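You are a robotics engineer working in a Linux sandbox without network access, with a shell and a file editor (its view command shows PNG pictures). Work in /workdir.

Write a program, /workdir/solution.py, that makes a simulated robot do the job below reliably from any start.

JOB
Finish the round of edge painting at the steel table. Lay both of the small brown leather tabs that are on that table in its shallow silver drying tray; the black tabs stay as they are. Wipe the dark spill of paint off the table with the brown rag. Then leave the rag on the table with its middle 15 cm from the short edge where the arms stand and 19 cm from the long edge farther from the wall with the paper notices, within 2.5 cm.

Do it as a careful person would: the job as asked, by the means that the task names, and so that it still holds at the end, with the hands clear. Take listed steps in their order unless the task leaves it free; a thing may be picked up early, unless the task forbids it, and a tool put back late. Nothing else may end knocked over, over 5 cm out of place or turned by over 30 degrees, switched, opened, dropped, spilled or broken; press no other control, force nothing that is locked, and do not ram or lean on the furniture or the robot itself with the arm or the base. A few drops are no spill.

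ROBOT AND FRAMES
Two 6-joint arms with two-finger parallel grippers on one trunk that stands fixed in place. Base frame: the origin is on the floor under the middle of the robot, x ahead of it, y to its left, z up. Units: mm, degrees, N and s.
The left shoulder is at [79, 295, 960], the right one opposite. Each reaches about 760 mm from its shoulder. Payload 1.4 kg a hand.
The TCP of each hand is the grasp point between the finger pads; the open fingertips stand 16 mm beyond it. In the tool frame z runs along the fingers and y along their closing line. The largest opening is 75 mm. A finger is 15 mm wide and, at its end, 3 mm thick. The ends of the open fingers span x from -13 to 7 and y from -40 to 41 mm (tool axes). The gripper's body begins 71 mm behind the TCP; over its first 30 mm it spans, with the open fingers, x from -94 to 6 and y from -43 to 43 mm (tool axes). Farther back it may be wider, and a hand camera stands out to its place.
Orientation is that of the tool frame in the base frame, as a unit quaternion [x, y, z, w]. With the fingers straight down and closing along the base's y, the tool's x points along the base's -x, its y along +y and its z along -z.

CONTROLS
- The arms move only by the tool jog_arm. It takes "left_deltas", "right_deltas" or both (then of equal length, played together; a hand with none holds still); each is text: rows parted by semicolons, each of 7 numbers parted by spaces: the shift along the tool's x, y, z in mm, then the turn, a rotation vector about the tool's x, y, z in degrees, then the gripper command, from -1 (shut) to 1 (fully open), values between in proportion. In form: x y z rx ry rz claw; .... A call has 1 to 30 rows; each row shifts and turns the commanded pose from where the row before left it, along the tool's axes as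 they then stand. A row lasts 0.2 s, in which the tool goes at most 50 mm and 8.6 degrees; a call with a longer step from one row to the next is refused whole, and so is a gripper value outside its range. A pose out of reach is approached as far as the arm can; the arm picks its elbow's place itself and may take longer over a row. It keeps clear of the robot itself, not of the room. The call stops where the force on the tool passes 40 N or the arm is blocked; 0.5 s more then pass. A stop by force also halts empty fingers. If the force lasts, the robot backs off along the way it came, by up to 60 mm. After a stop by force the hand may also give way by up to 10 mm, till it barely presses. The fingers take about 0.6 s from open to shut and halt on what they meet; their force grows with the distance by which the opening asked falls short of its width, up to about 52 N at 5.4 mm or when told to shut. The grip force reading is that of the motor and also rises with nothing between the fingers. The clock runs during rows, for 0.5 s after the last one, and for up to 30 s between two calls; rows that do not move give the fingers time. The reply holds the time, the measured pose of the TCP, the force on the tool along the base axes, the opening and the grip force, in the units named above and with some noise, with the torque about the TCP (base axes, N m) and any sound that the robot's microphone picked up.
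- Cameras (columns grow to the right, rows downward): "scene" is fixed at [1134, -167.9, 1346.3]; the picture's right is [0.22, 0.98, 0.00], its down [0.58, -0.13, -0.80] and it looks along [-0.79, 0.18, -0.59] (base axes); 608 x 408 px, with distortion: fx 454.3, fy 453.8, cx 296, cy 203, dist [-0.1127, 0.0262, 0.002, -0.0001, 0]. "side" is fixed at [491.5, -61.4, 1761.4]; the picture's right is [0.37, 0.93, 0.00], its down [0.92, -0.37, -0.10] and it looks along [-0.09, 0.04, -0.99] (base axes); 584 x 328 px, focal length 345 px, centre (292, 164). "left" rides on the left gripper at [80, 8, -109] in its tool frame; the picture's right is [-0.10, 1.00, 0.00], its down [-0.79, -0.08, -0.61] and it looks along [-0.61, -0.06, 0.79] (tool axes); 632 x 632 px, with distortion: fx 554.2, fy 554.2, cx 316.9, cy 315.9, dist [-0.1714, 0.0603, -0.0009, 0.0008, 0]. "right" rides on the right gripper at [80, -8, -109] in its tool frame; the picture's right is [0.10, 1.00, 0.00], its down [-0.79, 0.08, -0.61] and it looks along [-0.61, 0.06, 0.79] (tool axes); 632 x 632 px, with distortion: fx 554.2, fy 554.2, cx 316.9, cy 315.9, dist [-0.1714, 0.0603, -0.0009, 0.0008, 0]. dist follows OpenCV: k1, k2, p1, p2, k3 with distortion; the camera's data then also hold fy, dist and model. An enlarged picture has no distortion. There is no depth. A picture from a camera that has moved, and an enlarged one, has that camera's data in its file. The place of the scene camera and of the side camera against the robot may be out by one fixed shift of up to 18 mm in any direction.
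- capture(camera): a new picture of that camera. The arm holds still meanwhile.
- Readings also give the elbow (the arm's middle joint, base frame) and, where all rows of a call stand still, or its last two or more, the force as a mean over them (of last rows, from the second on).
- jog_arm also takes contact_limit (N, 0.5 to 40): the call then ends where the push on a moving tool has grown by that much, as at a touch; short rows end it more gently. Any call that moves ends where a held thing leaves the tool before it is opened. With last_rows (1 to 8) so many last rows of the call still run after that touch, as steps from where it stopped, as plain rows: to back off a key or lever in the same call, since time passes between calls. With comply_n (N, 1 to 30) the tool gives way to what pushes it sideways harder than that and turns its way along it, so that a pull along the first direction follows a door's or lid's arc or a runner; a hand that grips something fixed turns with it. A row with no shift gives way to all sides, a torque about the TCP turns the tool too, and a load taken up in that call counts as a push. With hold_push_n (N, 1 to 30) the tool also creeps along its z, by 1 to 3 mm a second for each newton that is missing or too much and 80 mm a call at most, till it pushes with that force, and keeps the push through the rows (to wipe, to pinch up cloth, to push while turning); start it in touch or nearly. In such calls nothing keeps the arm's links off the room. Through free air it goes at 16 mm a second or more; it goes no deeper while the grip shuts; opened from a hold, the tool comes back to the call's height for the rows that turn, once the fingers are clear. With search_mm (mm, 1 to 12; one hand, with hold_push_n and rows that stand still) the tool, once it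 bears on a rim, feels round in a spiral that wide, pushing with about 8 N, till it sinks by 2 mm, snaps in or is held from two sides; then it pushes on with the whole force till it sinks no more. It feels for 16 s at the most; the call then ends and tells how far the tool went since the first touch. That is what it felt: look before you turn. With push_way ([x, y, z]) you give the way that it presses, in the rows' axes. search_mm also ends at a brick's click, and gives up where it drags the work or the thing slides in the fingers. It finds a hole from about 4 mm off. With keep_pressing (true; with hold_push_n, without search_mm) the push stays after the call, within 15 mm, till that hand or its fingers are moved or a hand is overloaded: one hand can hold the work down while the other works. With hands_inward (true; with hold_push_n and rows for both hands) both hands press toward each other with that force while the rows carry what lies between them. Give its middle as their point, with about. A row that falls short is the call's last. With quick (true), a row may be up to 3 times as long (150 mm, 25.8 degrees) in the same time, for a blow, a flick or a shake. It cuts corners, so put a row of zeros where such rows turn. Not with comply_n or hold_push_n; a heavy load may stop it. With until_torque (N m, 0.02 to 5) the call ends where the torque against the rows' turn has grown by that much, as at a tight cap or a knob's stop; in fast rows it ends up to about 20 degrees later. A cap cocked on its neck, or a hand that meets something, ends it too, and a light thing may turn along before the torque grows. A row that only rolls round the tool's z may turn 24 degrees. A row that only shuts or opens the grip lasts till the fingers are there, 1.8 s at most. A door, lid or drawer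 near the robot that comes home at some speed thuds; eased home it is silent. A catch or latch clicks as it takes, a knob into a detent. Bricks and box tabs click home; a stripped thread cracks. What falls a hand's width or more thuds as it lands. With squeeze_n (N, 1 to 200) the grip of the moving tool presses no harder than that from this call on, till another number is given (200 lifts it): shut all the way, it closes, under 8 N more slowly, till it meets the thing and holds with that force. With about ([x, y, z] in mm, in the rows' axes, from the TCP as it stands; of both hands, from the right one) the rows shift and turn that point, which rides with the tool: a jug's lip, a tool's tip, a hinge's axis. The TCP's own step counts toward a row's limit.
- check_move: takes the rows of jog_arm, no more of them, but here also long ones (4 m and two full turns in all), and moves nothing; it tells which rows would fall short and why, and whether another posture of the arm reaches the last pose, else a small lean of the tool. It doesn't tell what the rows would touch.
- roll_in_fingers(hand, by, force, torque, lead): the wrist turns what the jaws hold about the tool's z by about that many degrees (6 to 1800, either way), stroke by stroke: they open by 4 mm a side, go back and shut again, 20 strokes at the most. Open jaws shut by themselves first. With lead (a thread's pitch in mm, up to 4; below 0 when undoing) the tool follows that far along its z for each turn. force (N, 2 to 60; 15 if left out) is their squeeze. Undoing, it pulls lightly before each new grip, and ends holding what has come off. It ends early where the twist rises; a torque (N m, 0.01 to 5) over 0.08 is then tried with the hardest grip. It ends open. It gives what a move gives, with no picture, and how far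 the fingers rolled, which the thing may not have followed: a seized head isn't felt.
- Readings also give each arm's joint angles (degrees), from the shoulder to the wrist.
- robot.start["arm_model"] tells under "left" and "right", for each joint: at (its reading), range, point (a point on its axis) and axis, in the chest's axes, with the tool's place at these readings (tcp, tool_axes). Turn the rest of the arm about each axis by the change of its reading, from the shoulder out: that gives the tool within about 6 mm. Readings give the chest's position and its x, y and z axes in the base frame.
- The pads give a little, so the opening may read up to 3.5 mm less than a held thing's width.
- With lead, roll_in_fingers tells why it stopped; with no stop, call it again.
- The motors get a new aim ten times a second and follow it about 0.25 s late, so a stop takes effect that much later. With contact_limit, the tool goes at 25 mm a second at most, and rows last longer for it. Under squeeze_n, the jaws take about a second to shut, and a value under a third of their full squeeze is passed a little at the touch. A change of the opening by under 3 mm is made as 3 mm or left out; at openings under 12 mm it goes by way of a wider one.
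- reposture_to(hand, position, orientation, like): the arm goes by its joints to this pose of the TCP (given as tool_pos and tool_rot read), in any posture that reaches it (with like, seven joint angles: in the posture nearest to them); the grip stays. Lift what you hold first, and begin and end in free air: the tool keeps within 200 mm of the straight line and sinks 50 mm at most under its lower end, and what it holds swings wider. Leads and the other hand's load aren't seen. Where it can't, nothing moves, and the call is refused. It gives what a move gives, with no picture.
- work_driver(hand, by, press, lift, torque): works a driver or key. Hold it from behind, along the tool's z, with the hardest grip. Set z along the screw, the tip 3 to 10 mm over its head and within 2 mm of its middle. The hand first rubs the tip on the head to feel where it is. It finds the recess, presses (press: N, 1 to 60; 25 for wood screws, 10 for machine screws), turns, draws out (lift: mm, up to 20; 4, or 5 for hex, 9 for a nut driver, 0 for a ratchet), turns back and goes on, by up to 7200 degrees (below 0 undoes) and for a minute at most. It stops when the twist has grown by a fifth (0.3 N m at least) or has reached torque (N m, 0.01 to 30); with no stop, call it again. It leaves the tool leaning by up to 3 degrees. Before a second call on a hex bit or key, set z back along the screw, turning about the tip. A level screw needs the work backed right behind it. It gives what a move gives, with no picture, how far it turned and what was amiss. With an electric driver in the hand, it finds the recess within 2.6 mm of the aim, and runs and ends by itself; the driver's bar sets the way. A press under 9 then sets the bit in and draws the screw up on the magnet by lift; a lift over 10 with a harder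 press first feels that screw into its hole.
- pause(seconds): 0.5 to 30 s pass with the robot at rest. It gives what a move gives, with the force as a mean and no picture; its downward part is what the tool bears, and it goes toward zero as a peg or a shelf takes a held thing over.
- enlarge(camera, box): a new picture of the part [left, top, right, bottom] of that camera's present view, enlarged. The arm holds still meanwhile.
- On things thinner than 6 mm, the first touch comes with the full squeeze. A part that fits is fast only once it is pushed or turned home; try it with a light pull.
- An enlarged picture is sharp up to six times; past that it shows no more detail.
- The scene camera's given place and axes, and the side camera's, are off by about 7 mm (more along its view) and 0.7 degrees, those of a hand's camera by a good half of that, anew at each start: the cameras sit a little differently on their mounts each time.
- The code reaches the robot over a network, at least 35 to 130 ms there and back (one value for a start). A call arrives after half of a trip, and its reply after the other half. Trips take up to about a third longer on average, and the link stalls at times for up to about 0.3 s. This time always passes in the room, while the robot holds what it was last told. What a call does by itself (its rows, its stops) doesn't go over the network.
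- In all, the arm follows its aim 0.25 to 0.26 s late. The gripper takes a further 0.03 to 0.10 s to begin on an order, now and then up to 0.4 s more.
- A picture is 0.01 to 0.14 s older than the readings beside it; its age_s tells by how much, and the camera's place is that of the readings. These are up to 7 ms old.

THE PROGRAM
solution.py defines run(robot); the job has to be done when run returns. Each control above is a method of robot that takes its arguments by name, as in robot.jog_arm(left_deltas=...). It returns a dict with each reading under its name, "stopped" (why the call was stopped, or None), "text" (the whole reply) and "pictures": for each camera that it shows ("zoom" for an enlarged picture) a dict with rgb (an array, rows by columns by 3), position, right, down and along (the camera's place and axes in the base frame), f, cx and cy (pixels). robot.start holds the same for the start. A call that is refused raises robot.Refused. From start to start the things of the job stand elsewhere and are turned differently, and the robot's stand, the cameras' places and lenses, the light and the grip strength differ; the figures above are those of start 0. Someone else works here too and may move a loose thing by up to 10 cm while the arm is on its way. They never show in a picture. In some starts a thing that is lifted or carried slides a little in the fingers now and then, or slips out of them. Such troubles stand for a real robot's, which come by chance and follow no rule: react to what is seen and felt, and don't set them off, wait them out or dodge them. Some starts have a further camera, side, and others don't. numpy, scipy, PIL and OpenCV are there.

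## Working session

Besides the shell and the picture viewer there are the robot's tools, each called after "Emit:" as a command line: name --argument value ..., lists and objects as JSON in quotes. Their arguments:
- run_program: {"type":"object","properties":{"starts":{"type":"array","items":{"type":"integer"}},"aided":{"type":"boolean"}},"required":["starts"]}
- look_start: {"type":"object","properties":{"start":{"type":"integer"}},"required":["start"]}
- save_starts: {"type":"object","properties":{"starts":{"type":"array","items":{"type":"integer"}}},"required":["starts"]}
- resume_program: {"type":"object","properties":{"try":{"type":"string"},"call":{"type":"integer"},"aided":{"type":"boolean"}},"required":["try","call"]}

Start 0 reads:
t: 0.0
left_tool_pos: [329.0, 220.7, 1000.1]
left_tool_rot: [0.0, 1.0, 0.003, 0.004]
left_wrist_force: [-0.7, 0.2, 0.1]
left_wrist_torque: [0.04, -0.06, 0.0]
left_finger_gap: 75.1
left_grip_force: 0.1
left_joint angles: [14.4, 11.0, 0.0, 87.9, 80.8, 90.4, 14.5]
left_elbow: [128.0, 281.9, 1218.8]
right_tool_pos: [259.6, -88.5, 996.6]
right_tool_rot: [0.0, 1.0, 0.0, 0.004]
right_wrist_force: [0.2, -0.7, 0.1]
right_wrist_torque: [0.01, -0.02, -0.01]
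right_finger_gap: 75.1
right_grip_force: 0.0
right_joint angles: [41.2, 10.8, 0.0, 88.9, 79.9, 90.3, 41.1]
right_elbow: [112.0, -254.0, 1219.0]
chest position: [0.1, -0.1, 960.0]
chest axes: [[1.0, -0.0002, 0.0], [0.0002, 1.0, 0.0], [0.0, 0.0, 1.0]]
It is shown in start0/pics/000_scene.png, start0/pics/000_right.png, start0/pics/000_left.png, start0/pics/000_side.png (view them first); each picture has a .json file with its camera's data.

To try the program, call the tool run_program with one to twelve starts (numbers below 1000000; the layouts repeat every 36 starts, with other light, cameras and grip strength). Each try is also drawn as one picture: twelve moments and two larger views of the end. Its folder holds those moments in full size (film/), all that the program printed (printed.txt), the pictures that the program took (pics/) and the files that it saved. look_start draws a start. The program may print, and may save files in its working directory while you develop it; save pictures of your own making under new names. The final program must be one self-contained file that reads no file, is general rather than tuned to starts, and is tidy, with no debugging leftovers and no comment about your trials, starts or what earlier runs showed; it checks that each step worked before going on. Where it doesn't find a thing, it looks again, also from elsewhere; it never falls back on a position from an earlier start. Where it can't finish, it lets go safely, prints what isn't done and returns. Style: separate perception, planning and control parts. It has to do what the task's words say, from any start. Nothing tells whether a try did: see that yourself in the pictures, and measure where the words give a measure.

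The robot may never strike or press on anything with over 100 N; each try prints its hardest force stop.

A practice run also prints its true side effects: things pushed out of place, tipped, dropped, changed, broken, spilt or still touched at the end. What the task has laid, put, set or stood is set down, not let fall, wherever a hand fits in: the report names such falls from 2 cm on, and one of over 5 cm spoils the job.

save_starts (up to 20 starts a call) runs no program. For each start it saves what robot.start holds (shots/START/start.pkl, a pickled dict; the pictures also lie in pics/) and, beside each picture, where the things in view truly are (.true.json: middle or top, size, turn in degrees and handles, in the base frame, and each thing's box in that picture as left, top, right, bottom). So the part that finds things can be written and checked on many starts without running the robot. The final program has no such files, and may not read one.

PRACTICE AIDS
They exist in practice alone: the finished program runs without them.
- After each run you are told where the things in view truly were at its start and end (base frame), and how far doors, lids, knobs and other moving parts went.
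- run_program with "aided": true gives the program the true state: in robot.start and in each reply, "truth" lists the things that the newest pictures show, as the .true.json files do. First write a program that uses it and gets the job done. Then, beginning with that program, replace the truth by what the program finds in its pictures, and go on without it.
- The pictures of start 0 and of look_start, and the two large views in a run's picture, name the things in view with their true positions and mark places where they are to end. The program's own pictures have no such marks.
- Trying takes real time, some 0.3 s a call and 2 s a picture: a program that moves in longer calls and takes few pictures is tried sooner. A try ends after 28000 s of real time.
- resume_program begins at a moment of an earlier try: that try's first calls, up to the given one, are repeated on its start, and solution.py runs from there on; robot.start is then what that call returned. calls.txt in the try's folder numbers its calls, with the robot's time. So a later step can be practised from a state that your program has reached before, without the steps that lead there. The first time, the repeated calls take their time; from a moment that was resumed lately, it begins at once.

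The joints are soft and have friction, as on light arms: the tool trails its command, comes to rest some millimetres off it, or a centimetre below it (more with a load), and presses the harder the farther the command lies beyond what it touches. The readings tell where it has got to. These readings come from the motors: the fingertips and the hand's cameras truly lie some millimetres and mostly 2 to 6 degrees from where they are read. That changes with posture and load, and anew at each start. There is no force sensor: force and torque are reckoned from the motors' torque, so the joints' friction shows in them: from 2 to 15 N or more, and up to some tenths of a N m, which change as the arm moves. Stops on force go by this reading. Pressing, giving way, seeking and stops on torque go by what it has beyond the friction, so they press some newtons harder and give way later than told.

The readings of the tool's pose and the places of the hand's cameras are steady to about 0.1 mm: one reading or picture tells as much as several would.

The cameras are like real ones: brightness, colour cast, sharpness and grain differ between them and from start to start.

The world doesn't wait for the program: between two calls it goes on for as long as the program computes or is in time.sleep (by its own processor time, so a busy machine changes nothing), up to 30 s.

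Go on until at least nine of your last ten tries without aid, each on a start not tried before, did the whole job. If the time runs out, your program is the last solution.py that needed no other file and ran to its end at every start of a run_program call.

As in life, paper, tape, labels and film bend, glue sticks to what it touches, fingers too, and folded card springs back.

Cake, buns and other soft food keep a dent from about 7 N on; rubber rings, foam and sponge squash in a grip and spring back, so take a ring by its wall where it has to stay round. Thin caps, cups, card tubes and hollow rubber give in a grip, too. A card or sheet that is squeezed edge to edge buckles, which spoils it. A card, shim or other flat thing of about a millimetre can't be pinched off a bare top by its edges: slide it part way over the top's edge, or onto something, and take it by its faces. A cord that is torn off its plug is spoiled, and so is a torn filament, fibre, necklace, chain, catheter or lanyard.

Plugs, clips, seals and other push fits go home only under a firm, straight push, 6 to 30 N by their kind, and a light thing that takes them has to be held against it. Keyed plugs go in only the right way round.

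```bash
cd /workdir; ls -laR . | head -60; for f in start0/pics/*.json; do echo $f; cat $f; echo; done; nproc; free -g; python3 -V; pip list 2>/dev/null
```

```text
.:
total 16
drwxr-xr-x  4 agent agent 4096 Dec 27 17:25 .
drwxr-xr-x 22 root  root  4096 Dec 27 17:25 ..
drwxr-xr-x  2 agent agent 4096 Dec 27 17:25 pics
drwxr-xr-x  3 agent agent 4096 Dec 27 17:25 start0

./pics:
total 8
drwxr-xr-x 2 agent agent 4096 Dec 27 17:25 .
drwxr-xr-x 4 agent agent 4096 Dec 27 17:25 ..

./start0:
total 12
drwxr-xr-x 3 agent agent 4096 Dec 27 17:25 .
drwxr-xr-x 4 agent agent 4096 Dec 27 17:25 ..
drwxr-xr-x 2 agent agent 4096 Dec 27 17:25 pics

./start0/pics:
total 1712
drwxr-xr-x 2 agent agent   4096 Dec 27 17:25 .
drwxr-xr-x 3 agent agent   4096 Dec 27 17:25 ..
-rw-r--r-- 1 agent agent    276 Jan  1  1970 000_left.json
-rw-r--r-- 1 agent agent 532868 Jan  1  1970 000_left.png
-rw-r--r-- 1 agent agent    273 Jan  1  1970 000_right.json
-rw-r--r-- 1 agent agent 535110 Jan  1  1970 000_right.png
-rw-r--r-- 1 agent agent    274 Jan  1  1970 000_scene.json
-rw-r--r-- 1 agent agent 363581 Jan  1  1970 000_scene.png
-rw-r--r-- 1 agent agent    194 Jan  1  1970 000_side.json
-rw-r--r-- 1 agent agent 288840 Jan  1  1970 000_side.png
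start0/pics/000_left.json
{"position": [248.2, 228.1, 1109.8], "right": [0.0963, 0.9954, 0.0073], "down": [0.7831, -0.0803, 0.6168], "along": [0.6145, -0.0536, -0.7872], "f": 554.2, "cx": 316.9, "cy": 315.9, "fy": 554.2, "dist": [-0.1714, 0.0603, -0.0009, 0.0008, 0], "model": "radial", "age_s": 0.028}
start0/pics/000_right.json
{"position": [179.0, -95.7, 1105.5], "right": [-0.0985, 0.9951, 0.0004], "down": [0.7813, 0.077, 0.6194], "along": [0.6163, 0.0614, -0.785], "f": 554.2, "cx": 316.9, "cy": 315.9, "fy": 554.2, "dist": [-0.1714, 0.0603, -0.0009, 0.0008, 0], "model": "radial", "age_s": 0.038}
start0/pics/000_scene.json
{"position": [1134.0, -167.9, 1346.3], "right": [0.2183, 0.9759, 0.0], "down": [0.579, -0.1295, -0.8049], "along": [-0.7855, 0.1757, -0.5933], "f": 454.3, "cx": 296.0, "cy": 203.0, "fy": 453.8, "dist": [-0.1127, 0.0262, 0.002, -0.0001, 0], "model": "radial", "age_s": 0.085}
start0/pics/000_side.json
{"position": [491.5, -61.4, 1761.4], "right": [0.3705, 0.9288, 0.0], "down": [0.9241, -0.3686, -0.1012], "along": [-0.094, 0.0375, -0.9949], "f": 345.2, "cx": 292.0, "cy": 164.0, "age_s": 0.082}
2
               total        used        free      shared  buff/cache   available
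Mem:               3           0           3           0           0           3
Swap:              0           0           0
Python 3.13.15
```

View /workdir/start0/pics/000_scene.png

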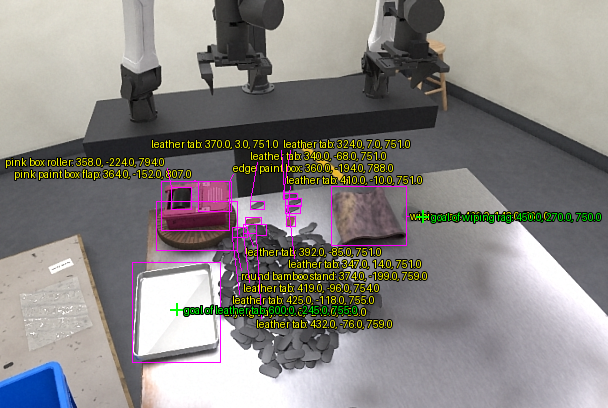

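View /workdir/start0/pics/000_right.png

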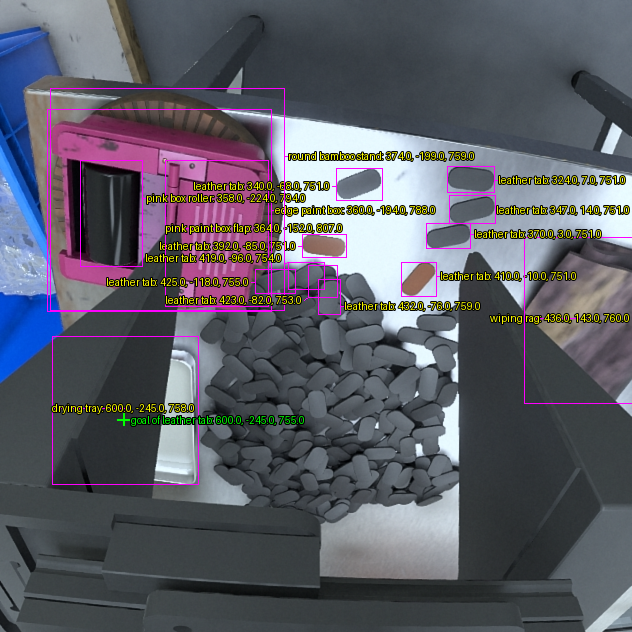

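View /workdir/start0/pics/000_left.png

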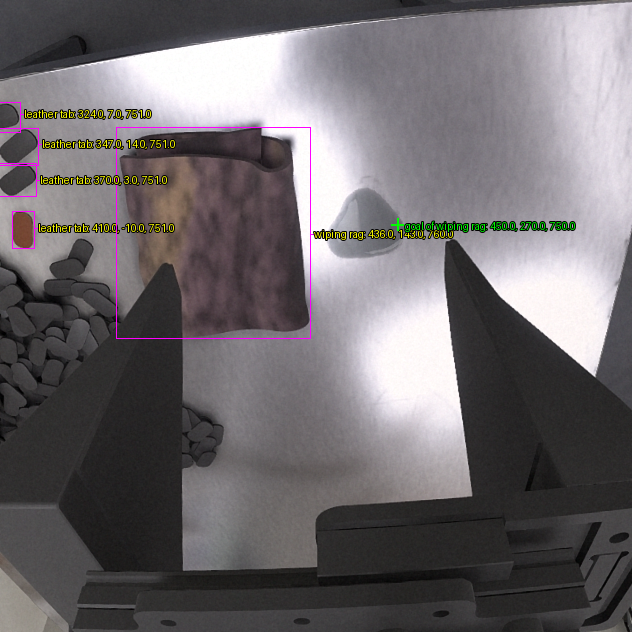

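View /workdir/start0/pics/000_side.png

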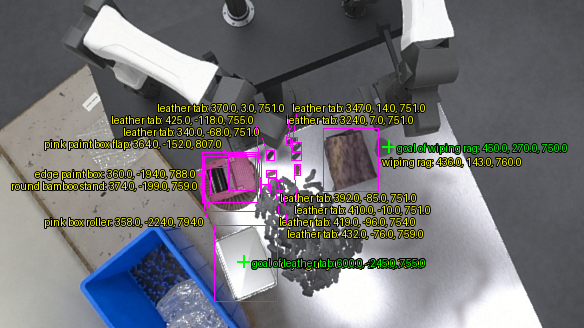

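Emit:
save_starts --starts '[0,1,2,3,4,5,6,7,8,9,10,11,12,13,14,15,16,17,18,19]'

```text
shots/0: start.pkl, pics/000_scene.true.json, pics/000_right.true.json, pics/000_left.true.json, pics/000_side.true.json
shots/1: start.pkl, pics/000_scene.true.json, pics/000_right.true.json, pics/000_left.true.json, pics/000_side.true.json
shots/2: start.pkl, pics/000_scene.true.json, pics/000_right.true.json, pics/000_left.true.json, pics/000_side.true.json
shots/3: start.pkl, pics/000_scene.true.json, pics/000_right.true.json, pics/000_left.true.json, pics/000_side.true.json
shots/4: start.pkl, pics/000_scene.true.json, pics/000_right.true.json, pics/000_left.true.json, pics/000_side.true.json
shots/5: start.pkl, pics/000_scene.true.json, pics/000_right.true.json, pics/000_left.true.json, pics/000_side.true.json
shots/6: start.pkl, pics/000_scene.true.json, pics/000_right.true.json, pics/000_left.true.json, pics/000_side.true.json
shots/7: start.pkl, pics/000_scene.true.json, pics/000_right.true.json, pics/000_left.true.json, pics/000_side.true.json
shots/8: start.pkl, pics/000_scene.true.json, pics/000_right.true.json, pics/000_left.true.json, pics/000_side.true.json
shots/9: start.pkl, pics/000_scene.true.json, pics/000_right.true.json, pics/000_left.true.json, pics/000_side.true.json
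shots/10: start.pkl, pics/000_scene.true.json, pics/000_right.true.json, pics/000_left.true.json, pics/000_side.true.json
shots/11: start.pkl, pics/000_scene.true.json, pics/000_right.true.json, pics/000_left.true.json, pics/000_side.true.json
shots/12: start.pkl, pics/000_scene.true.json, pics/000_right.true.json, pics/000_left.true.json, pics/000_side.true.json
shots/13: start.pkl, pics/000_scene.true.json, pics/000_right.true.json, pics/000_left.true.json, pics/000_side.true.json
shots/14: start.pkl, pics/000_scene.true.json, pics/000_right.true.json, pics/000_left.true.json, pics/000_side.true.json
shots/15: start.pkl, pics/000_scene.true.json, pics/000_right.true.json, pics/000_left.true.json, pics/000_side.true.json
shots/16: start.pkl, pics/000_scene.true.json, pics/000_right.true.json, pics/000_left.true.json, pics/000_side.true.json
shots/17: start.pkl, pics/000_scene.true.json, pics/000_right.true.json, pics/000_left.true.json, pics/000_side.true.json
shots/18: start.pkl, pics/000_scene.true.json, pics/000_right.true.json, pics/000_left.true.json, pics/000_side.true.json
shots/19: start.pkl, pics/000_scene.true.json, pics/000_right.true.json, pics/000_left.true.json, pics/000_side.true.json
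```

```bash
cd /workdir; ls -R shots/0; python3 -c "
import pickle,json
s=pickle.load(open('shots/0/start.pkl','rb'))
for k,v in s.items():
    if k=='pictures':
        for c,p in v.items(): print(c,{a:(b if a!='rgb' else b.shape) for a,b in p.items()})
    else: print(k,':',v)
"; for f in shots/0/pics/*.true.json; do echo $f; cat $f; echo; done
```

```text
shots/0:
pics
start.pkl

shots/0/pics:
000_left.json
000_left.png
000_left.true.json
000_right.json
000_right.png
000_right.true.json
000_scene.json
000_scene.png
000_scene.true.json
000_side.json
000_side.png
000_side.true.json
stopped : None
text : t: 0.0
left_tool_pos: [329.0, 220.7, 1000.1]
left_tool_rot: [0.0, 1.0, 0.003, 0.004]
left_wrist_force: [-0.7, 0.2, 0.1]
left_wrist_torque: [0.04, -0.06, 0.0]
left_finger_gap: 75.1
left_grip_force: 0.1
left_joint angles: [14.4, 11.0, 0.0, 87.9, 80.8, 90.4, 14.5]
left_elbow: [128.0, 281.9, 1218.8]
right_tool_pos: [259.6, -88.5, 996.6]
right_tool_rot: [0.0, 1.0, 0.0, 0.004]
right_wrist_force: [0.2, -0.7, 0.1]
right_wrist_torque: [0.01, -0.02, -0.01]
right_finger_gap: 75.1
right_grip_force: 0.0
right_joint angles: [41.2, 10.8, 0.0, 88.9, 79.9, 90.3, 41.1]
right_elbow: [112.0, -254.0, 1219.0]
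chest position: [0.1, -0.1, 960.0]
chest axes: [[1.0, -0.0002, 0.0], [0.0002, 1.0, 0.0], [0.0, 0.0, 1.0]]
t : 0.0
left_tool_pos : [329.0, 220.7, 1000.1]
left_tool_rot : [0.0, 1.0, 0.003, 0.004]
left_wrist_force : [-0.7, 0.2, 0.1]
left_wrist_torque : [0.04, -0.06, 0.0]
left_finger_gap : 75.1
left_grip_force : 0.1
left_joint angles : [14.4, 11.0, 0.0, 87.9, 80.8, 90.4, 14.5]
left_elbow : [128.0, 281.9, 1218.8]
right_tool_pos : [259.6, -88.5, 996.6]
right_tool_rot : [0.0, 1.0, 0.0, 0.004]
right_wrist_force : [0.2, -0.7, 0.1]
right_wrist_torque : [0.01, -0.02, -0.01]
right_finger_gap : 75.1
right_grip_force : 0.0
right_joint angles : [41.2, 10.8, 0.0, 88.9, 79.9, 90.3, 41.1]
right_elbow : [112.0, -254.0, 1219.0]
chest position : [0.1, -0.1, 960.0]
chest axes : [[1.0, -0.0002, 0.0], [0.0002, 1.0, 0.0], [0.0, 0.0, 1.0]]
scene {'position': array([1134. , -167.9, 1346.3]), 'right': array([0.2183, 0.9759, 0.    ]), 'down': array([ 0.579 , -0.1295, -0.8049]), 'along': array([-0.7855,  0.1757, -0.5933]), 'f': 454.3, 'cx': 296.0, 'cy': 203.0, 'fy': 453.8, 'dist': array([-1.127e-01,  2.620e-02,  2.000e-03, -1.000e-04,  0.000e+00]), 'model': 'radial', 'age_s': 0.085, 'rgb': (408, 608, 3)}
right {'position': array([ 179. ,  -95.7, 1105.5]), 'right': array([-9.850e-02,  9.951e-01,  4.000e-04]), 'down': array([0.7813, 0.077 , 0.6194]), 'along': array([ 0.6163,  0.0614, -0.785 ]), 'f': 554.2, 'cx': 316.9, 'cy': 315.9, 'fy': 554.2, 'dist': array([-0.1714,  0.0603, -0.0009,  0.0008,  0.    ]), 'model': 'radial', 'age_s': 0.038, 'rgb': (632, 632, 3)}
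left {'position': array([ 248.2,  228.1, 1109.8]), 'right': array([0.0963, 0.9954, 0.0073]), 'down': array([ 0.7831, -0.0803,  0.6168]), 'along': array([ 0.6145, -0.0536, -0.7872]), 'f': 554.2, 'cx': 316.9, 'cy': 315.9, 'fy': 554.2, 'dist': array([-0.1714,  0.0603, -0.0009,  0.0008,  0.    ]), 'model': 'radial', 'age_s': 0.028, 'rgb': (632, 632, 3)}
side {'position': array([ 491.5,  -61.4, 1761.4]), 'right': array([0.3705, 0.9288, 0.    ]), 'down': array([ 0.9241, -0.3686, -0.1012]), 'along': array([-0.094 ,  0.0375, -0.9949]), 'f': 345.2, 'cx': 292.0, 'cy': 164.0, 'age_s': 0.082, 'rgb': (328, 584, 3)}
arm_model : {'left': {'at': [14.43, 10.96, 0.0, 87.92, 80.82, 90.44, 14.47], 'range': [[-148.0, 173.0], [-88.0, 118.0], [0.0, 0.0], [2.0, 175.0], [-88.0, 88.0], [2.0, 178.0], [-118.0, 118.0]], 'point': [[60.0, 300.0, -40.9], [79.4, 295.0, 0.0], [79.4, 295.0, 0.0], [128.0, 282.5, 259.2], [371.4, 219.8, 280.7], [410.0, 209.9, 206.9], [372.0, 220.0, 171.4]], 'axis': [[0.0, 0.0, -1.0], [0.2493, 0.9684, 0.0], [0.0, 0.0, 0.0], [0.2493, 0.9684, 0.0], [0.2493, 0.9684, 0.0], [0.9684, -0.2493, 0.0052], [-0.0069, -0.0061, 1.0]], 'slides': [False, False, False, False, False, False, False], 'tcp': [328.9, 220.8, 40.1], 'tool_axes': [[-1.0, -0.0006, -0.0069], [-0.0006, 1.0, 0.0061], [0.0069, 0.0061, -1.0]]}, 'right': {'at': [41.15, 10.76, 0.0, 88.9, 79.93, 90.32, 41.12], 'range': [[-148.0, 173.0], [-88.0, 118.0], [0.0, 0.0], [2.0, 175.0], [-88.0, 88.0], [2.0, 178.0], [-118.0, 118.0]], 'point': [[60.0, -300.0, -40.9], [75.0, -286.8, 0.0], [75.0, -286.8, 0.0], [112.2, -254.4, 259.4], [301.6, -88.8, 277.4], [331.8, -62.5, 203.7], [302.3, -88.5, 168.1]], 'axis': [[0.0, 0.0, 1.0], [-0.6581, 0.7529, 0.0], [0.0, 0.0, 0.0], [-0.6581, 0.7529, 0.0], [-0.6581, 0.7529, 0.0], [-0.7529, -0.6581, -0.0071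], [0.009, 0.0005, -1.0]], 'slides': [False, False, False, False, False, False, False], 'tcp': [259.5, -88.4, 36.7], 'tool_axes': [[-1.0, -0.0005, -0.009], [-0.0005, 1.0, 0.0005], [0.009, 0.0005, -1.0]]}}
shots/0/pics/000_left.true.json
{"time_s": 0.0, "things": [{"name": "leather tab", "centre": [392.0, -85.0, 751.0], "size": [31.0, 16.0, 2.0], "yaw": -90.0, "tilt": 0, "foot_top_z": [750.0, 752.0]}, {"name": "drying tray", "centre": [600.0, -245.0, 758.0], "size": [180.0, 130.0, 16.0], "yaw": 0.0, "tilt": 0, "foot_top_z": [750.0, 766.0]}, {"name": "leather tab", "centre": [410.0, -10.0, 751.0], "size": [31.0, 16.0, 2.0], "yaw": 156.0, "tilt": 0, "foot_top_z": [750.0, 752.0], "box": [12, 211, 34, 248]}, {"name": "wiping rag", "centre": [436.0, 143.0, 760.0], "corners": [[516.0, 196.0, 757.0], [372.0, 202.0, 764.0], [362.0, 91.0, 762.0], [510.0, 70.0, 757.0]], "top_z": 783.0, "own_corners": [[357.0, 187.0, 759.0], [362.0, 91.0, 762.0], [510.0, 70.0, 757.0], [502.0, 163.0, 760.0]], "lies_open": 0.39, "box": [116, 127, 310, 338]}, {"name": "pink paint box flap", "centre": [364.0, -152.0, 807.0], "handles": [[366.0, -126.0, 807.0]], "moves": "turns", "axis": [1.0, -0.08, 0.0], "pivot": [361.0, -183.0, 809.0], "now": -0.0, "shut_open": [0.0, 115.0]}, {"name": "edge paint box", "centre": [360.0, -194.0, 788.0], "size": [130.0, 110.0, 40.0], "yaw": -95.0, "tilt": 0, "foot_top_z": [768.0, 808.0]}, {"name": "pink box roller", "centre": [358.0, -224.0, 794.0], "moves": "turns", "axis": [1.0, -0.08, 0.0], "pivot": [358.0, -224.0, 794.0], "now": 0.0, "shut_open": [0.0, 360.0]}, {"name": "leather tab", "centre": [340.0, -68.0, 751.0], "size": [31.0, 16.0, 2.0], "yaw": -58.0, "tilt": 0, "foot_top_z": [750.0, 752.0]}, {"name": "leather tab", "centre": [324.0, 7.0, 751.0], "size": [31.0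, 16.0, 2.0], "yaw": -88.0, "tilt": 0, "foot_top_z": [750.0, 752.0], "box": [-12, 102, 20, 132]}, {"name": "leather tab", "centre": [347.0, 14.0, 751.0], "size": [31.0, 16.0, 2.0], "yaw": -66.0, "tilt": 0, "foot_top_z": [750.0, 752.0], "box": [-1, 128, 38, 165]}, {"name": "round bamboo stand", "centre": [374.0, -199.0, 759.0], "size": [163.0, 163.0, 18.0], "yaw": -90.0, "tilt": 0, "foot_top_z": [750.0, 768.0]}, {"name": "leather tab", "centre": [370.0, 3.0, 751.0], "size": [31.0, 16.0, 2.0], "yaw": -68.0, "tilt": 0, "foot_top_z": [750.0, 752.0], "box": [-2, 163, 36, 196]}, {"name": "leather tab", "centre": [419.0, -96.0, 754.0], "size": [31.0, 16.0, 2.0], "yaw": -45.0, "tilt": 5, "foot_top_z": [752.0, 757.0]}, {"name": "leather tab", "centre": [425.0, -118.0, 755.0], "size": [31.0, 16.0, 2.0], "yaw": -63.0, "tilt": 5, "foot_top_z": [753.0, 757.0]}, {"name": "leather tab", "centre": [423.0, -82.0, 753.0], "size": [31.0, 16.0, 2.0], "yaw": -13.0, "tilt": 3, "foot_top_z": [751.0, 754.0]}, {"name": "leather tab", "centre": [432.0, -76.0, 759.0], "size": [31.0, 16.0, 2.0], "yaw": 2.0, "tilt": 14, "foot_top_z": [756.0, 762.0]}]}
shots/0/pics/000_right.true.json
{"time_s": 0.0, "things": [{"name": "leather tab", "centre": [392.0, -85.0, 751.0], "size": [31.0, 16.0, 2.0], "yaw": -90.0, "tilt": 0, "foot_top_z": [750.0, 752.0], "box": [302, 234, 346, 257]}, {"name": "drying tray", "centre": [600.0, -245.0, 758.0], "size": [180.0, 130.0, 16.0], "yaw": 0.0, "tilt": 0, "foot_top_z": [750.0, 766.0], "box": [52, 336, 198, 484]}, {"name": "leather tab", "centre": [410.0, -10.0, 751.0], "size": [31.0, 16.0, 2.0], "yaw": 156.0, "tilt": 0, "foot_top_z": [750.0, 752.0], "box": [401, 262, 436, 296]}, {"name": "wiping rag", "centre": [436.0, 143.0, 760.0], "corners": [[516.0, 196.0, 757.0], [372.0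, 202.0, 764.0], [362.0, 91.0, 762.0], [510.0, 70.0, 757.0]], "top_z": 783.0, "own_corners": [[357.0, 187.0, 759.0], [362.0, 91.0, 762.0], [510.0, 70.0, 757.0], [502.0, 163.0, 760.0]], "lies_open": 0.39, "box": [524, 237, 652, 403]}, {"name": "pink paint box flap", "centre": [364.0, -152.0, 807.0], "handles": [[366.0, -126.0, 807.0]], "moves": "turns", "axis": [1.0, -0.08, 0.0], "pivot": [361.0, -183.0, 809.0], "now": -0.0, "shut_open": [0.0, 115.0], "box": [165, 160, 268, 306]}, {"name": "edge paint box", "centre": [360.0, -194.0, 788.0], "size": [130.0, 110.0, 40.0], "yaw": -95.0, "tilt": 0, "foot_top_z": [768.0, 808.0], "box": [47, 109, 271, 311]}, {"name": "pink box roller", "centre": [358.0, -224.0, 794.0], "moves": "turns", "axis": [1.0, -0.08, 0.0], "pivot": [358.0, -224.0, 794.0], "now": 0.0, "shut_open": [0.0, 360.0], "box": [80, 160, 142, 266]}, {"name": "leather tab", "centre": [340.0, -68.0, 751.0], "size": [31.0, 16.0, 2.0], "yaw": -58.0, "tilt": 0, "foot_top_z": [750.0, 752.0], "box": [336, 168, 382, 200]}, {"name": "leather tab", "centre": [324.0, 7.0, 751.0], "size": [31.0, 16.0, 2.0], "yaw": -88.0, "tilt": 0, "foot_top_z": [750.0, 752.0], "box": [447, 166, 494, 192]}, {"name": "leather tab", "centre": [347.0, 14.0, 751.0], "size": [31.0, 16.0, 2.0], "yaw": -66.0, "tilt": 0, "foot_top_z": [750.0, 752.0], "box": [449, 195, 495, 223]}, {"name": "round bamboo stand", "centre": [374.0, -199.0, 759.0], "size": [163.0, 163.0, 18.0], "yaw": -90.0, "tilt": 0, "foot_top_z": [750.0, 768.0], "box": [50, 88, 284, 310]}, {"name": "leather tab", "centre": [370.0, 3.0, 751.0], "size": [31.0, 16.0, 2.0], "yaw": -68.0, "tilt": 0, "foot_top_z": [750.0, 752.0], "box": [426, 223, 470, 248]}, {"name": "leather tab", "centre": [419.0, -96.0, 754.0], "size": [31.0, 16.0, 2.0],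 "yaw": -45.0, "tilt": 5, "foot_top_z": [752.0, 757.0], "box": [288, 262, 324, 289]}, {"name": "leather tab", "centre": [425.0, -118.0, 755.0], "size": [31.0, 16.0, 2.0], "yaw": -63.0, "tilt": 5, "foot_top_z": [753.0, 757.0], "box": [255, 269, 295, 293]}, {"name": "leather tab", "centre": [423.0, -82.0, 753.0], "size": [31.0, 16.0, 2.0], "yaw": -13.0, "tilt": 3, "foot_top_z": [751.0, 754.0], "box": [308, 265, 337, 297]}, {"name": "leather tab", "centre": [432.0, -76.0, 759.0], "size": [31.0, 16.0, 2.0], "yaw": 2.0, "tilt": 14, "foot_top_z": [756.0, 762.0], "box": [318, 279, 340, 314]}]}
shots/0/pics/000_scene.true.json
{"time_s": 0.0, "things": [{"name": "leather tab", "centre": [392.0, -85.0, 751.0], "size": [31.0, 16.0, 2.0], "yaw": -90.0, "tilt": 0, "foot_top_z": [750.0, 752.0], "box": [245, 217, 261, 224]}, {"name": "drying tray", "centre": [600.0, -245.0, 758.0], "size": [180.0, 130.0, 16.0], "yaw": 0.0, "tilt": 0, "foot_top_z": [750.0, 766.0], "box": [132, 262, 220, 362]}, {"name": "leather tab", "centre": [410.0, -10.0, 751.0], "size": [31.0, 16.0, 2.0], "yaw": 156.0, "tilt": 0, "foot_top_z": [750.0, 752.0], "box": [286, 216, 295, 226]}, {"name": "wiping rag", "centre": [436.0, 143.0, 760.0], "corners": [[516.0, 196.0, 757.0], [372.0, 202.0, 764.0], [362.0, 91.0, 762.0], [510.0, 70.0, 757.0]], "top_z": 783.0, "own_corners": [[357.0, 187.0, 759.0], [362.0, 91.0, 762.0], [510.0, 70.0, 757.0], [502.0, 163.0, 760.0]], "lies_open": 0.39, "box": [331, 186, 406, 245]}, {"name": "pink paint box flap", "centre": [364.0, -152.0, 807.0], "handles": [[366.0, -126.0, 807.0]], "moves": "turns", "axis": [1.0, -0.08, 0.0], "pivot": [361.0, -183.0, 809.0], "now": -0.0, "shut_open": [0.0, 115.0], "box": [198, 181, 231, 211]}, {"name": "edge paint box", "centre": [360.0, -194.0, 788.0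], "size": [130.0, 110.0, 40.0], "yaw": -95.0, "tilt": 0, "foot_top_z": [768.0, 808.0], "box": [161, 181, 229, 230]}, {"name": "pink box roller", "centre": [358.0, -224.0, 794.0], "moves": "turns", "axis": [1.0, -0.08, 0.0], "pivot": [358.0, -224.0, 794.0], "now": 0.0, "shut_open": [0.0, 360.0], "box": [171, 187, 191, 209]}, {"name": "leather tab", "centre": [340.0, -68.0, 751.0], "size": [31.0, 16.0, 2.0], "yaw": -58.0, "tilt": 0, "foot_top_z": [750.0, 752.0], "box": [250, 201, 264, 209]}, {"name": "leather tab", "centre": [324.0, 7.0, 751.0], "size": [31.0, 16.0, 2.0], "yaw": -88.0, "tilt": 0, "foot_top_z": [750.0, 752.0], "box": [283, 193, 297, 199]}, {"name": "leather tab", "centre": [347.0, 14.0, 751.0], "size": [31.0, 16.0, 2.0], "yaw": -66.0, "tilt": 0, "foot_top_z": [750.0, 752.0], "box": [288, 198, 301, 206]}, {"name": "round bamboo stand", "centre": [374.0, -199.0, 759.0], "size": [163.0, 163.0, 18.0], "yaw": -90.0, "tilt": 0, "foot_top_z": [750.0, 768.0], "box": [156, 201, 237, 250]}, {"name": "leather tab", "centre": [370.0, 3.0, 751.0], "size": [31.0, 16.0, 2.0], "yaw": -68.0, "tilt": 0, "foot_top_z": [750.0, 752.0], "box": [285, 205, 300, 213]}, {"name": "leather tab", "centre": [419.0, -96.0, 754.0], "size": [31.0, 16.0, 2.0], "yaw": -45.0, "tilt": 5, "foot_top_z": [752.0, 757.0], "box": [243, 224, 256, 233]}, {"name": "leather tab", "centre": [425.0, -118.0, 755.0], "size": [31.0, 16.0, 2.0], "yaw": -63.0, "tilt": 5, "foot_top_z": [753.0, 757.0], "box": [232, 227, 247, 237]}, {"name": "leather tab", "centre": [423.0, -82.0, 753.0], "size": [31.0, 16.0, 2.0], "yaw": -13.0, "tilt": 3, "foot_top_z": [751.0, 754.0]}, {"name": "leather tab", "centre": [432.0, -76.0, 759.0], "size": [31.0, 16.0, 2.0], "yaw": 2.0, "tilt": 14, "foot_top_z": [756.0, 762.0], "box":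 [256, 224, 266, 235]}]}
shots/0/pics/000_side.true.json
{"time_s": 0.0, "things": [{"name": "leather tab", "centre": [392.0, -85.0, 751.0], "size": [31.0, 16.0, 2.0], "yaw": -90.0, "tilt": 0, "foot_top_z": [750.0, 752.0], "box": [266, 170, 276, 177]}, {"name": "drying tray", "centre": [600.0, -245.0, 758.0], "size": [180.0, 130.0, 16.0], "yaw": 0.0, "tilt": 0, "foot_top_z": [750.0, 766.0], "box": [214, 225, 277, 301]}, {"name": "leather tab", "centre": [410.0, -10.0, 751.0], "size": [31.0, 16.0, 2.0], "yaw": 156.0, "tilt": 0, "foot_top_z": [750.0, 752.0], "box": [294, 164, 300, 175]}, {"name": "wiping rag", "centre": [436.0, 143.0, 760.0], "corners": [[516.0, 196.0, 757.0], [372.0, 202.0, 764.0], [362.0, 91.0, 762.0], [510.0, 70.0, 757.0]], "top_z": 783.0, "own_corners": [[357.0, 187.0, 759.0], [362.0, 91.0, 762.0], [510.0, 70.0, 757.0], [502.0, 163.0, 760.0]], "lies_open": 0.39, "box": [323, 128, 378, 191]}, {"name": "pink paint box flap", "centre": [364.0, -152.0, 807.0], "handles": [[366.0, -126.0, 807.0]], "moves": "turns", "axis": [1.0, -0.08, 0.0], "pivot": [361.0, -183.0, 809.0], "now": -0.0, "shut_open": [0.0, 115.0], "box": [228, 154, 255, 190]}, {"name": "edge paint box", "centre": [360.0, -194.0, 788.0], "size": [130.0, 110.0, 40.0], "yaw": -95.0, "tilt": 0, "foot_top_z": [768.0, 808.0], "box": [202, 152, 257, 202]}, {"name": "pink box roller", "centre": [358.0, -224.0, 794.0], "moves": "turns", "axis": [1.0, -0.08, 0.0], "pivot": [358.0, -224.0, 794.0], "now": 0.0, "shut_open": [0.0, 360.0], "box": [210, 167, 229, 193]}, {"name": "leather tab", "centre": [340.0, -68.0, 751.0], "size": [31.0, 16.0, 2.0], "yaw": -58.0, "tilt": 0, "foot_top_z": [750.0, 752.0], "box": [266, 150, 274, 160]}, {"name": "leather tab", "centre": [324.0, 7.0, 751.0], "size": [31.0, 16.0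, 2.0], "yaw": -88.0, "tilt": 0, "foot_top_z": [750.0, 752.0], "box": [286, 137, 297, 145]}, {"name": "leather tab", "centre": [347.0, 14.0, 751.0], "size": [31.0, 16.0, 2.0], "yaw": -66.0, "tilt": 0, "foot_top_z": [750.0, 752.0], "box": [292, 142, 301, 152]}, {"name": "round bamboo stand", "centre": [374.0, -199.0, 759.0], "size": [163.0, 163.0, 18.0], "yaw": -90.0, "tilt": 0, "foot_top_z": [750.0, 768.0], "box": [204, 156, 261, 211]}, {"name": "leather tab", "centre": [370.0, 3.0, 751.0], "size": [31.0, 16.0, 2.0], "yaw": -68.0, "tilt": 0, "foot_top_z": [750.0, 752.0], "box": [291, 151, 301, 160]}, {"name": "leather tab", "centre": [419.0, -96.0, 754.0], "size": [31.0, 16.0, 2.0], "yaw": -45.0, "tilt": 5, "foot_top_z": [752.0, 757.0], "box": [268, 178, 275, 189]}, {"name": "leather tab", "centre": [425.0, -118.0, 755.0], "size": [31.0, 16.0, 2.0], "yaw": -63.0, "tilt": 5, "foot_top_z": [753.0, 757.0], "box": [260, 184, 270, 193]}, {"name": "leather tab", "centre": [423.0, -82.0, 753.0], "size": [31.0, 16.0, 2.0], "yaw": -13.0, "tilt": 3, "foot_top_z": [751.0, 754.0]}, {"name": "leather tab", "centre": [432.0, -76.0, 759.0], "size": [31.0, 16.0, 2.0], "yaw": 2.0, "tilt": 14, "foot_top_z": [756.0, 762.0], "box": [275, 180, 283, 190]}]}
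```

Emit:
save_starts --starts '[20,21,22,23,24,25,26,27,28,29,30,31,32,33,34,35,36,37,38,39]'

```text
shots/20: start.pkl, pics/000_scene.true.json, pics/000_right.true.json, pics/000_left.true.json, pics/000_side.true.json
shots/21: start.pkl, pics/000_scene.true.json, pics/000_right.true.json, pics/000_left.true.json, pics/000_side.true.json
shots/22: start.pkl, pics/000_scene.true.json, pics/000_right.true.json, pics/000_left.true.json, pics/000_side.true.json
shots/23: start.pkl, pics/000_scene.true.json, pics/000_right.true.json, pics/000_left.true.json, pics/000_side.true.json
shots/24: start.pkl, pics/000_scene.true.json, pics/000_right.true.json, pics/000_left.true.json, pics/000_side.true.json
shots/25: start.pkl, pics/000_scene.true.json, pics/000_right.true.json, pics/000_left.true.json, pics/000_side.true.json
shots/26: start.pkl, pics/000_scene.true.json, pics/000_right.true.json, pics/000_left.true.json, pics/000_side.true.json
shots/27: start.pkl, pics/000_scene.true.json, pics/000_right.true.json, pics/000_left.true.json, pics/000_side.true.json
shots/28: start.pkl, pics/000_scene.true.json, pics/000_right.true.json, pics/000_left.true.json, pics/000_side.true.json
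shots/29: start.pkl, pics/000_scene.true.json, pics/000_right.true.json, pics/000_left.true.json, pics/000_side.true.json
shots/30: start.pkl, pics/000_scene.true.json, pics/000_right.true.json, pics/000_left.true.json, pics/000_side.true.json
shots/31: start.pkl, pics/000_scene.true.json, pics/000_right.true.json, pics/000_left.true.json, pics/000_side.true.json
shots/32: start.pkl, pics/000_scene.true.json, pics/000_right.true.json, pics/000_left.true.json, pics/000_side.true.json
shots/33: start.pkl, pics/000_scene.true.json, pics/000_right.true.json, pics/000_left.true.json, pics/000_side.true.json
shots/34: start.pkl, pics/000_scene.true.json, pics/000_right.true.json, pics/000_left.true.json, pics/000_side.true.json
shots/35: start.pkl, pics/000_scene.true.json, pics/000_right.true.json, pics/000_left.true.json, pics/000_side.true.json
shots/36: start.pkl, pics/000_scene.true.json, pics/000_right.true.json, pics/000_left.true.json, pics/000_side.true.json
shots/37: start.pkl, pics/000_scene.true.json, pics/000_right.true.json, pics/000_left.true.json, pics/000_side.true.json
shots/38: start.pkl, pics/000_scene.true.json, pics/000_right.true.json, pics/000_left.true.json, pics/000_side.true.json
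shots/39: start.pkl, pics/000_scene.true.json, pics/000_right.true.json, pics/000_left.true.json, pics/000_side.true.json
```

```bash
cd /workdir; mkdir -p tools view; cat > tools/mont.py <<'E'
import sys,cv2,numpy as np
def mont(files,out,cols,scale=1.0,labels=None):
    ims=[]
    for i,f in enumerate(files):
        im=cv2.imread(f) if isinstance(f,str) else f
        if im is None: im=np.zeros((100,100,3),np.uint8)
        im=cv2.resize(im,None,fx=scale,fy=scale,interpolation=cv2.INTER_AREA if scale<1 else cv2.INTER_CUBIC)
        l=labels[i] if labels else (f[-32:] if isinstance(f,str) else str(i))
        cv2.putText(im,str(l),(3,14),cv2.FONT_HERSHEY_SIMPLEX,0.45,(0,255,255),1)
        ims.append(im)
    h=max(i.shape[0] for i in ims); w=max(i.shape[1] for i in ims)
    rows=(len(ims)+cols-1)//cols
    M=np.zeros((rows*h,cols*w,3),np.uint8)
    for k,im in enumerate(ims):
        r,c=divmod(k,cols); M[r*h:r*h+im.shape[0],c*w:c*w+im.shape[1]]=im
    cv2.imwrite(out,M)
if __name__=='__main__':
    mont(sys.argv[4:],sys.argv[1],int(sys.argv[2]),float(sys.argv[3]))
E
python3 tools/mont.py view/a.png 3 1 shots/{0,1,2,3,4,5,6,7,8}/pics/000_scene.png;python3 tools/mont.py view/b.png 3 1 shots/{0,1,2,3,4,5}/pics/000_left.png
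```

```text
(no output)
```

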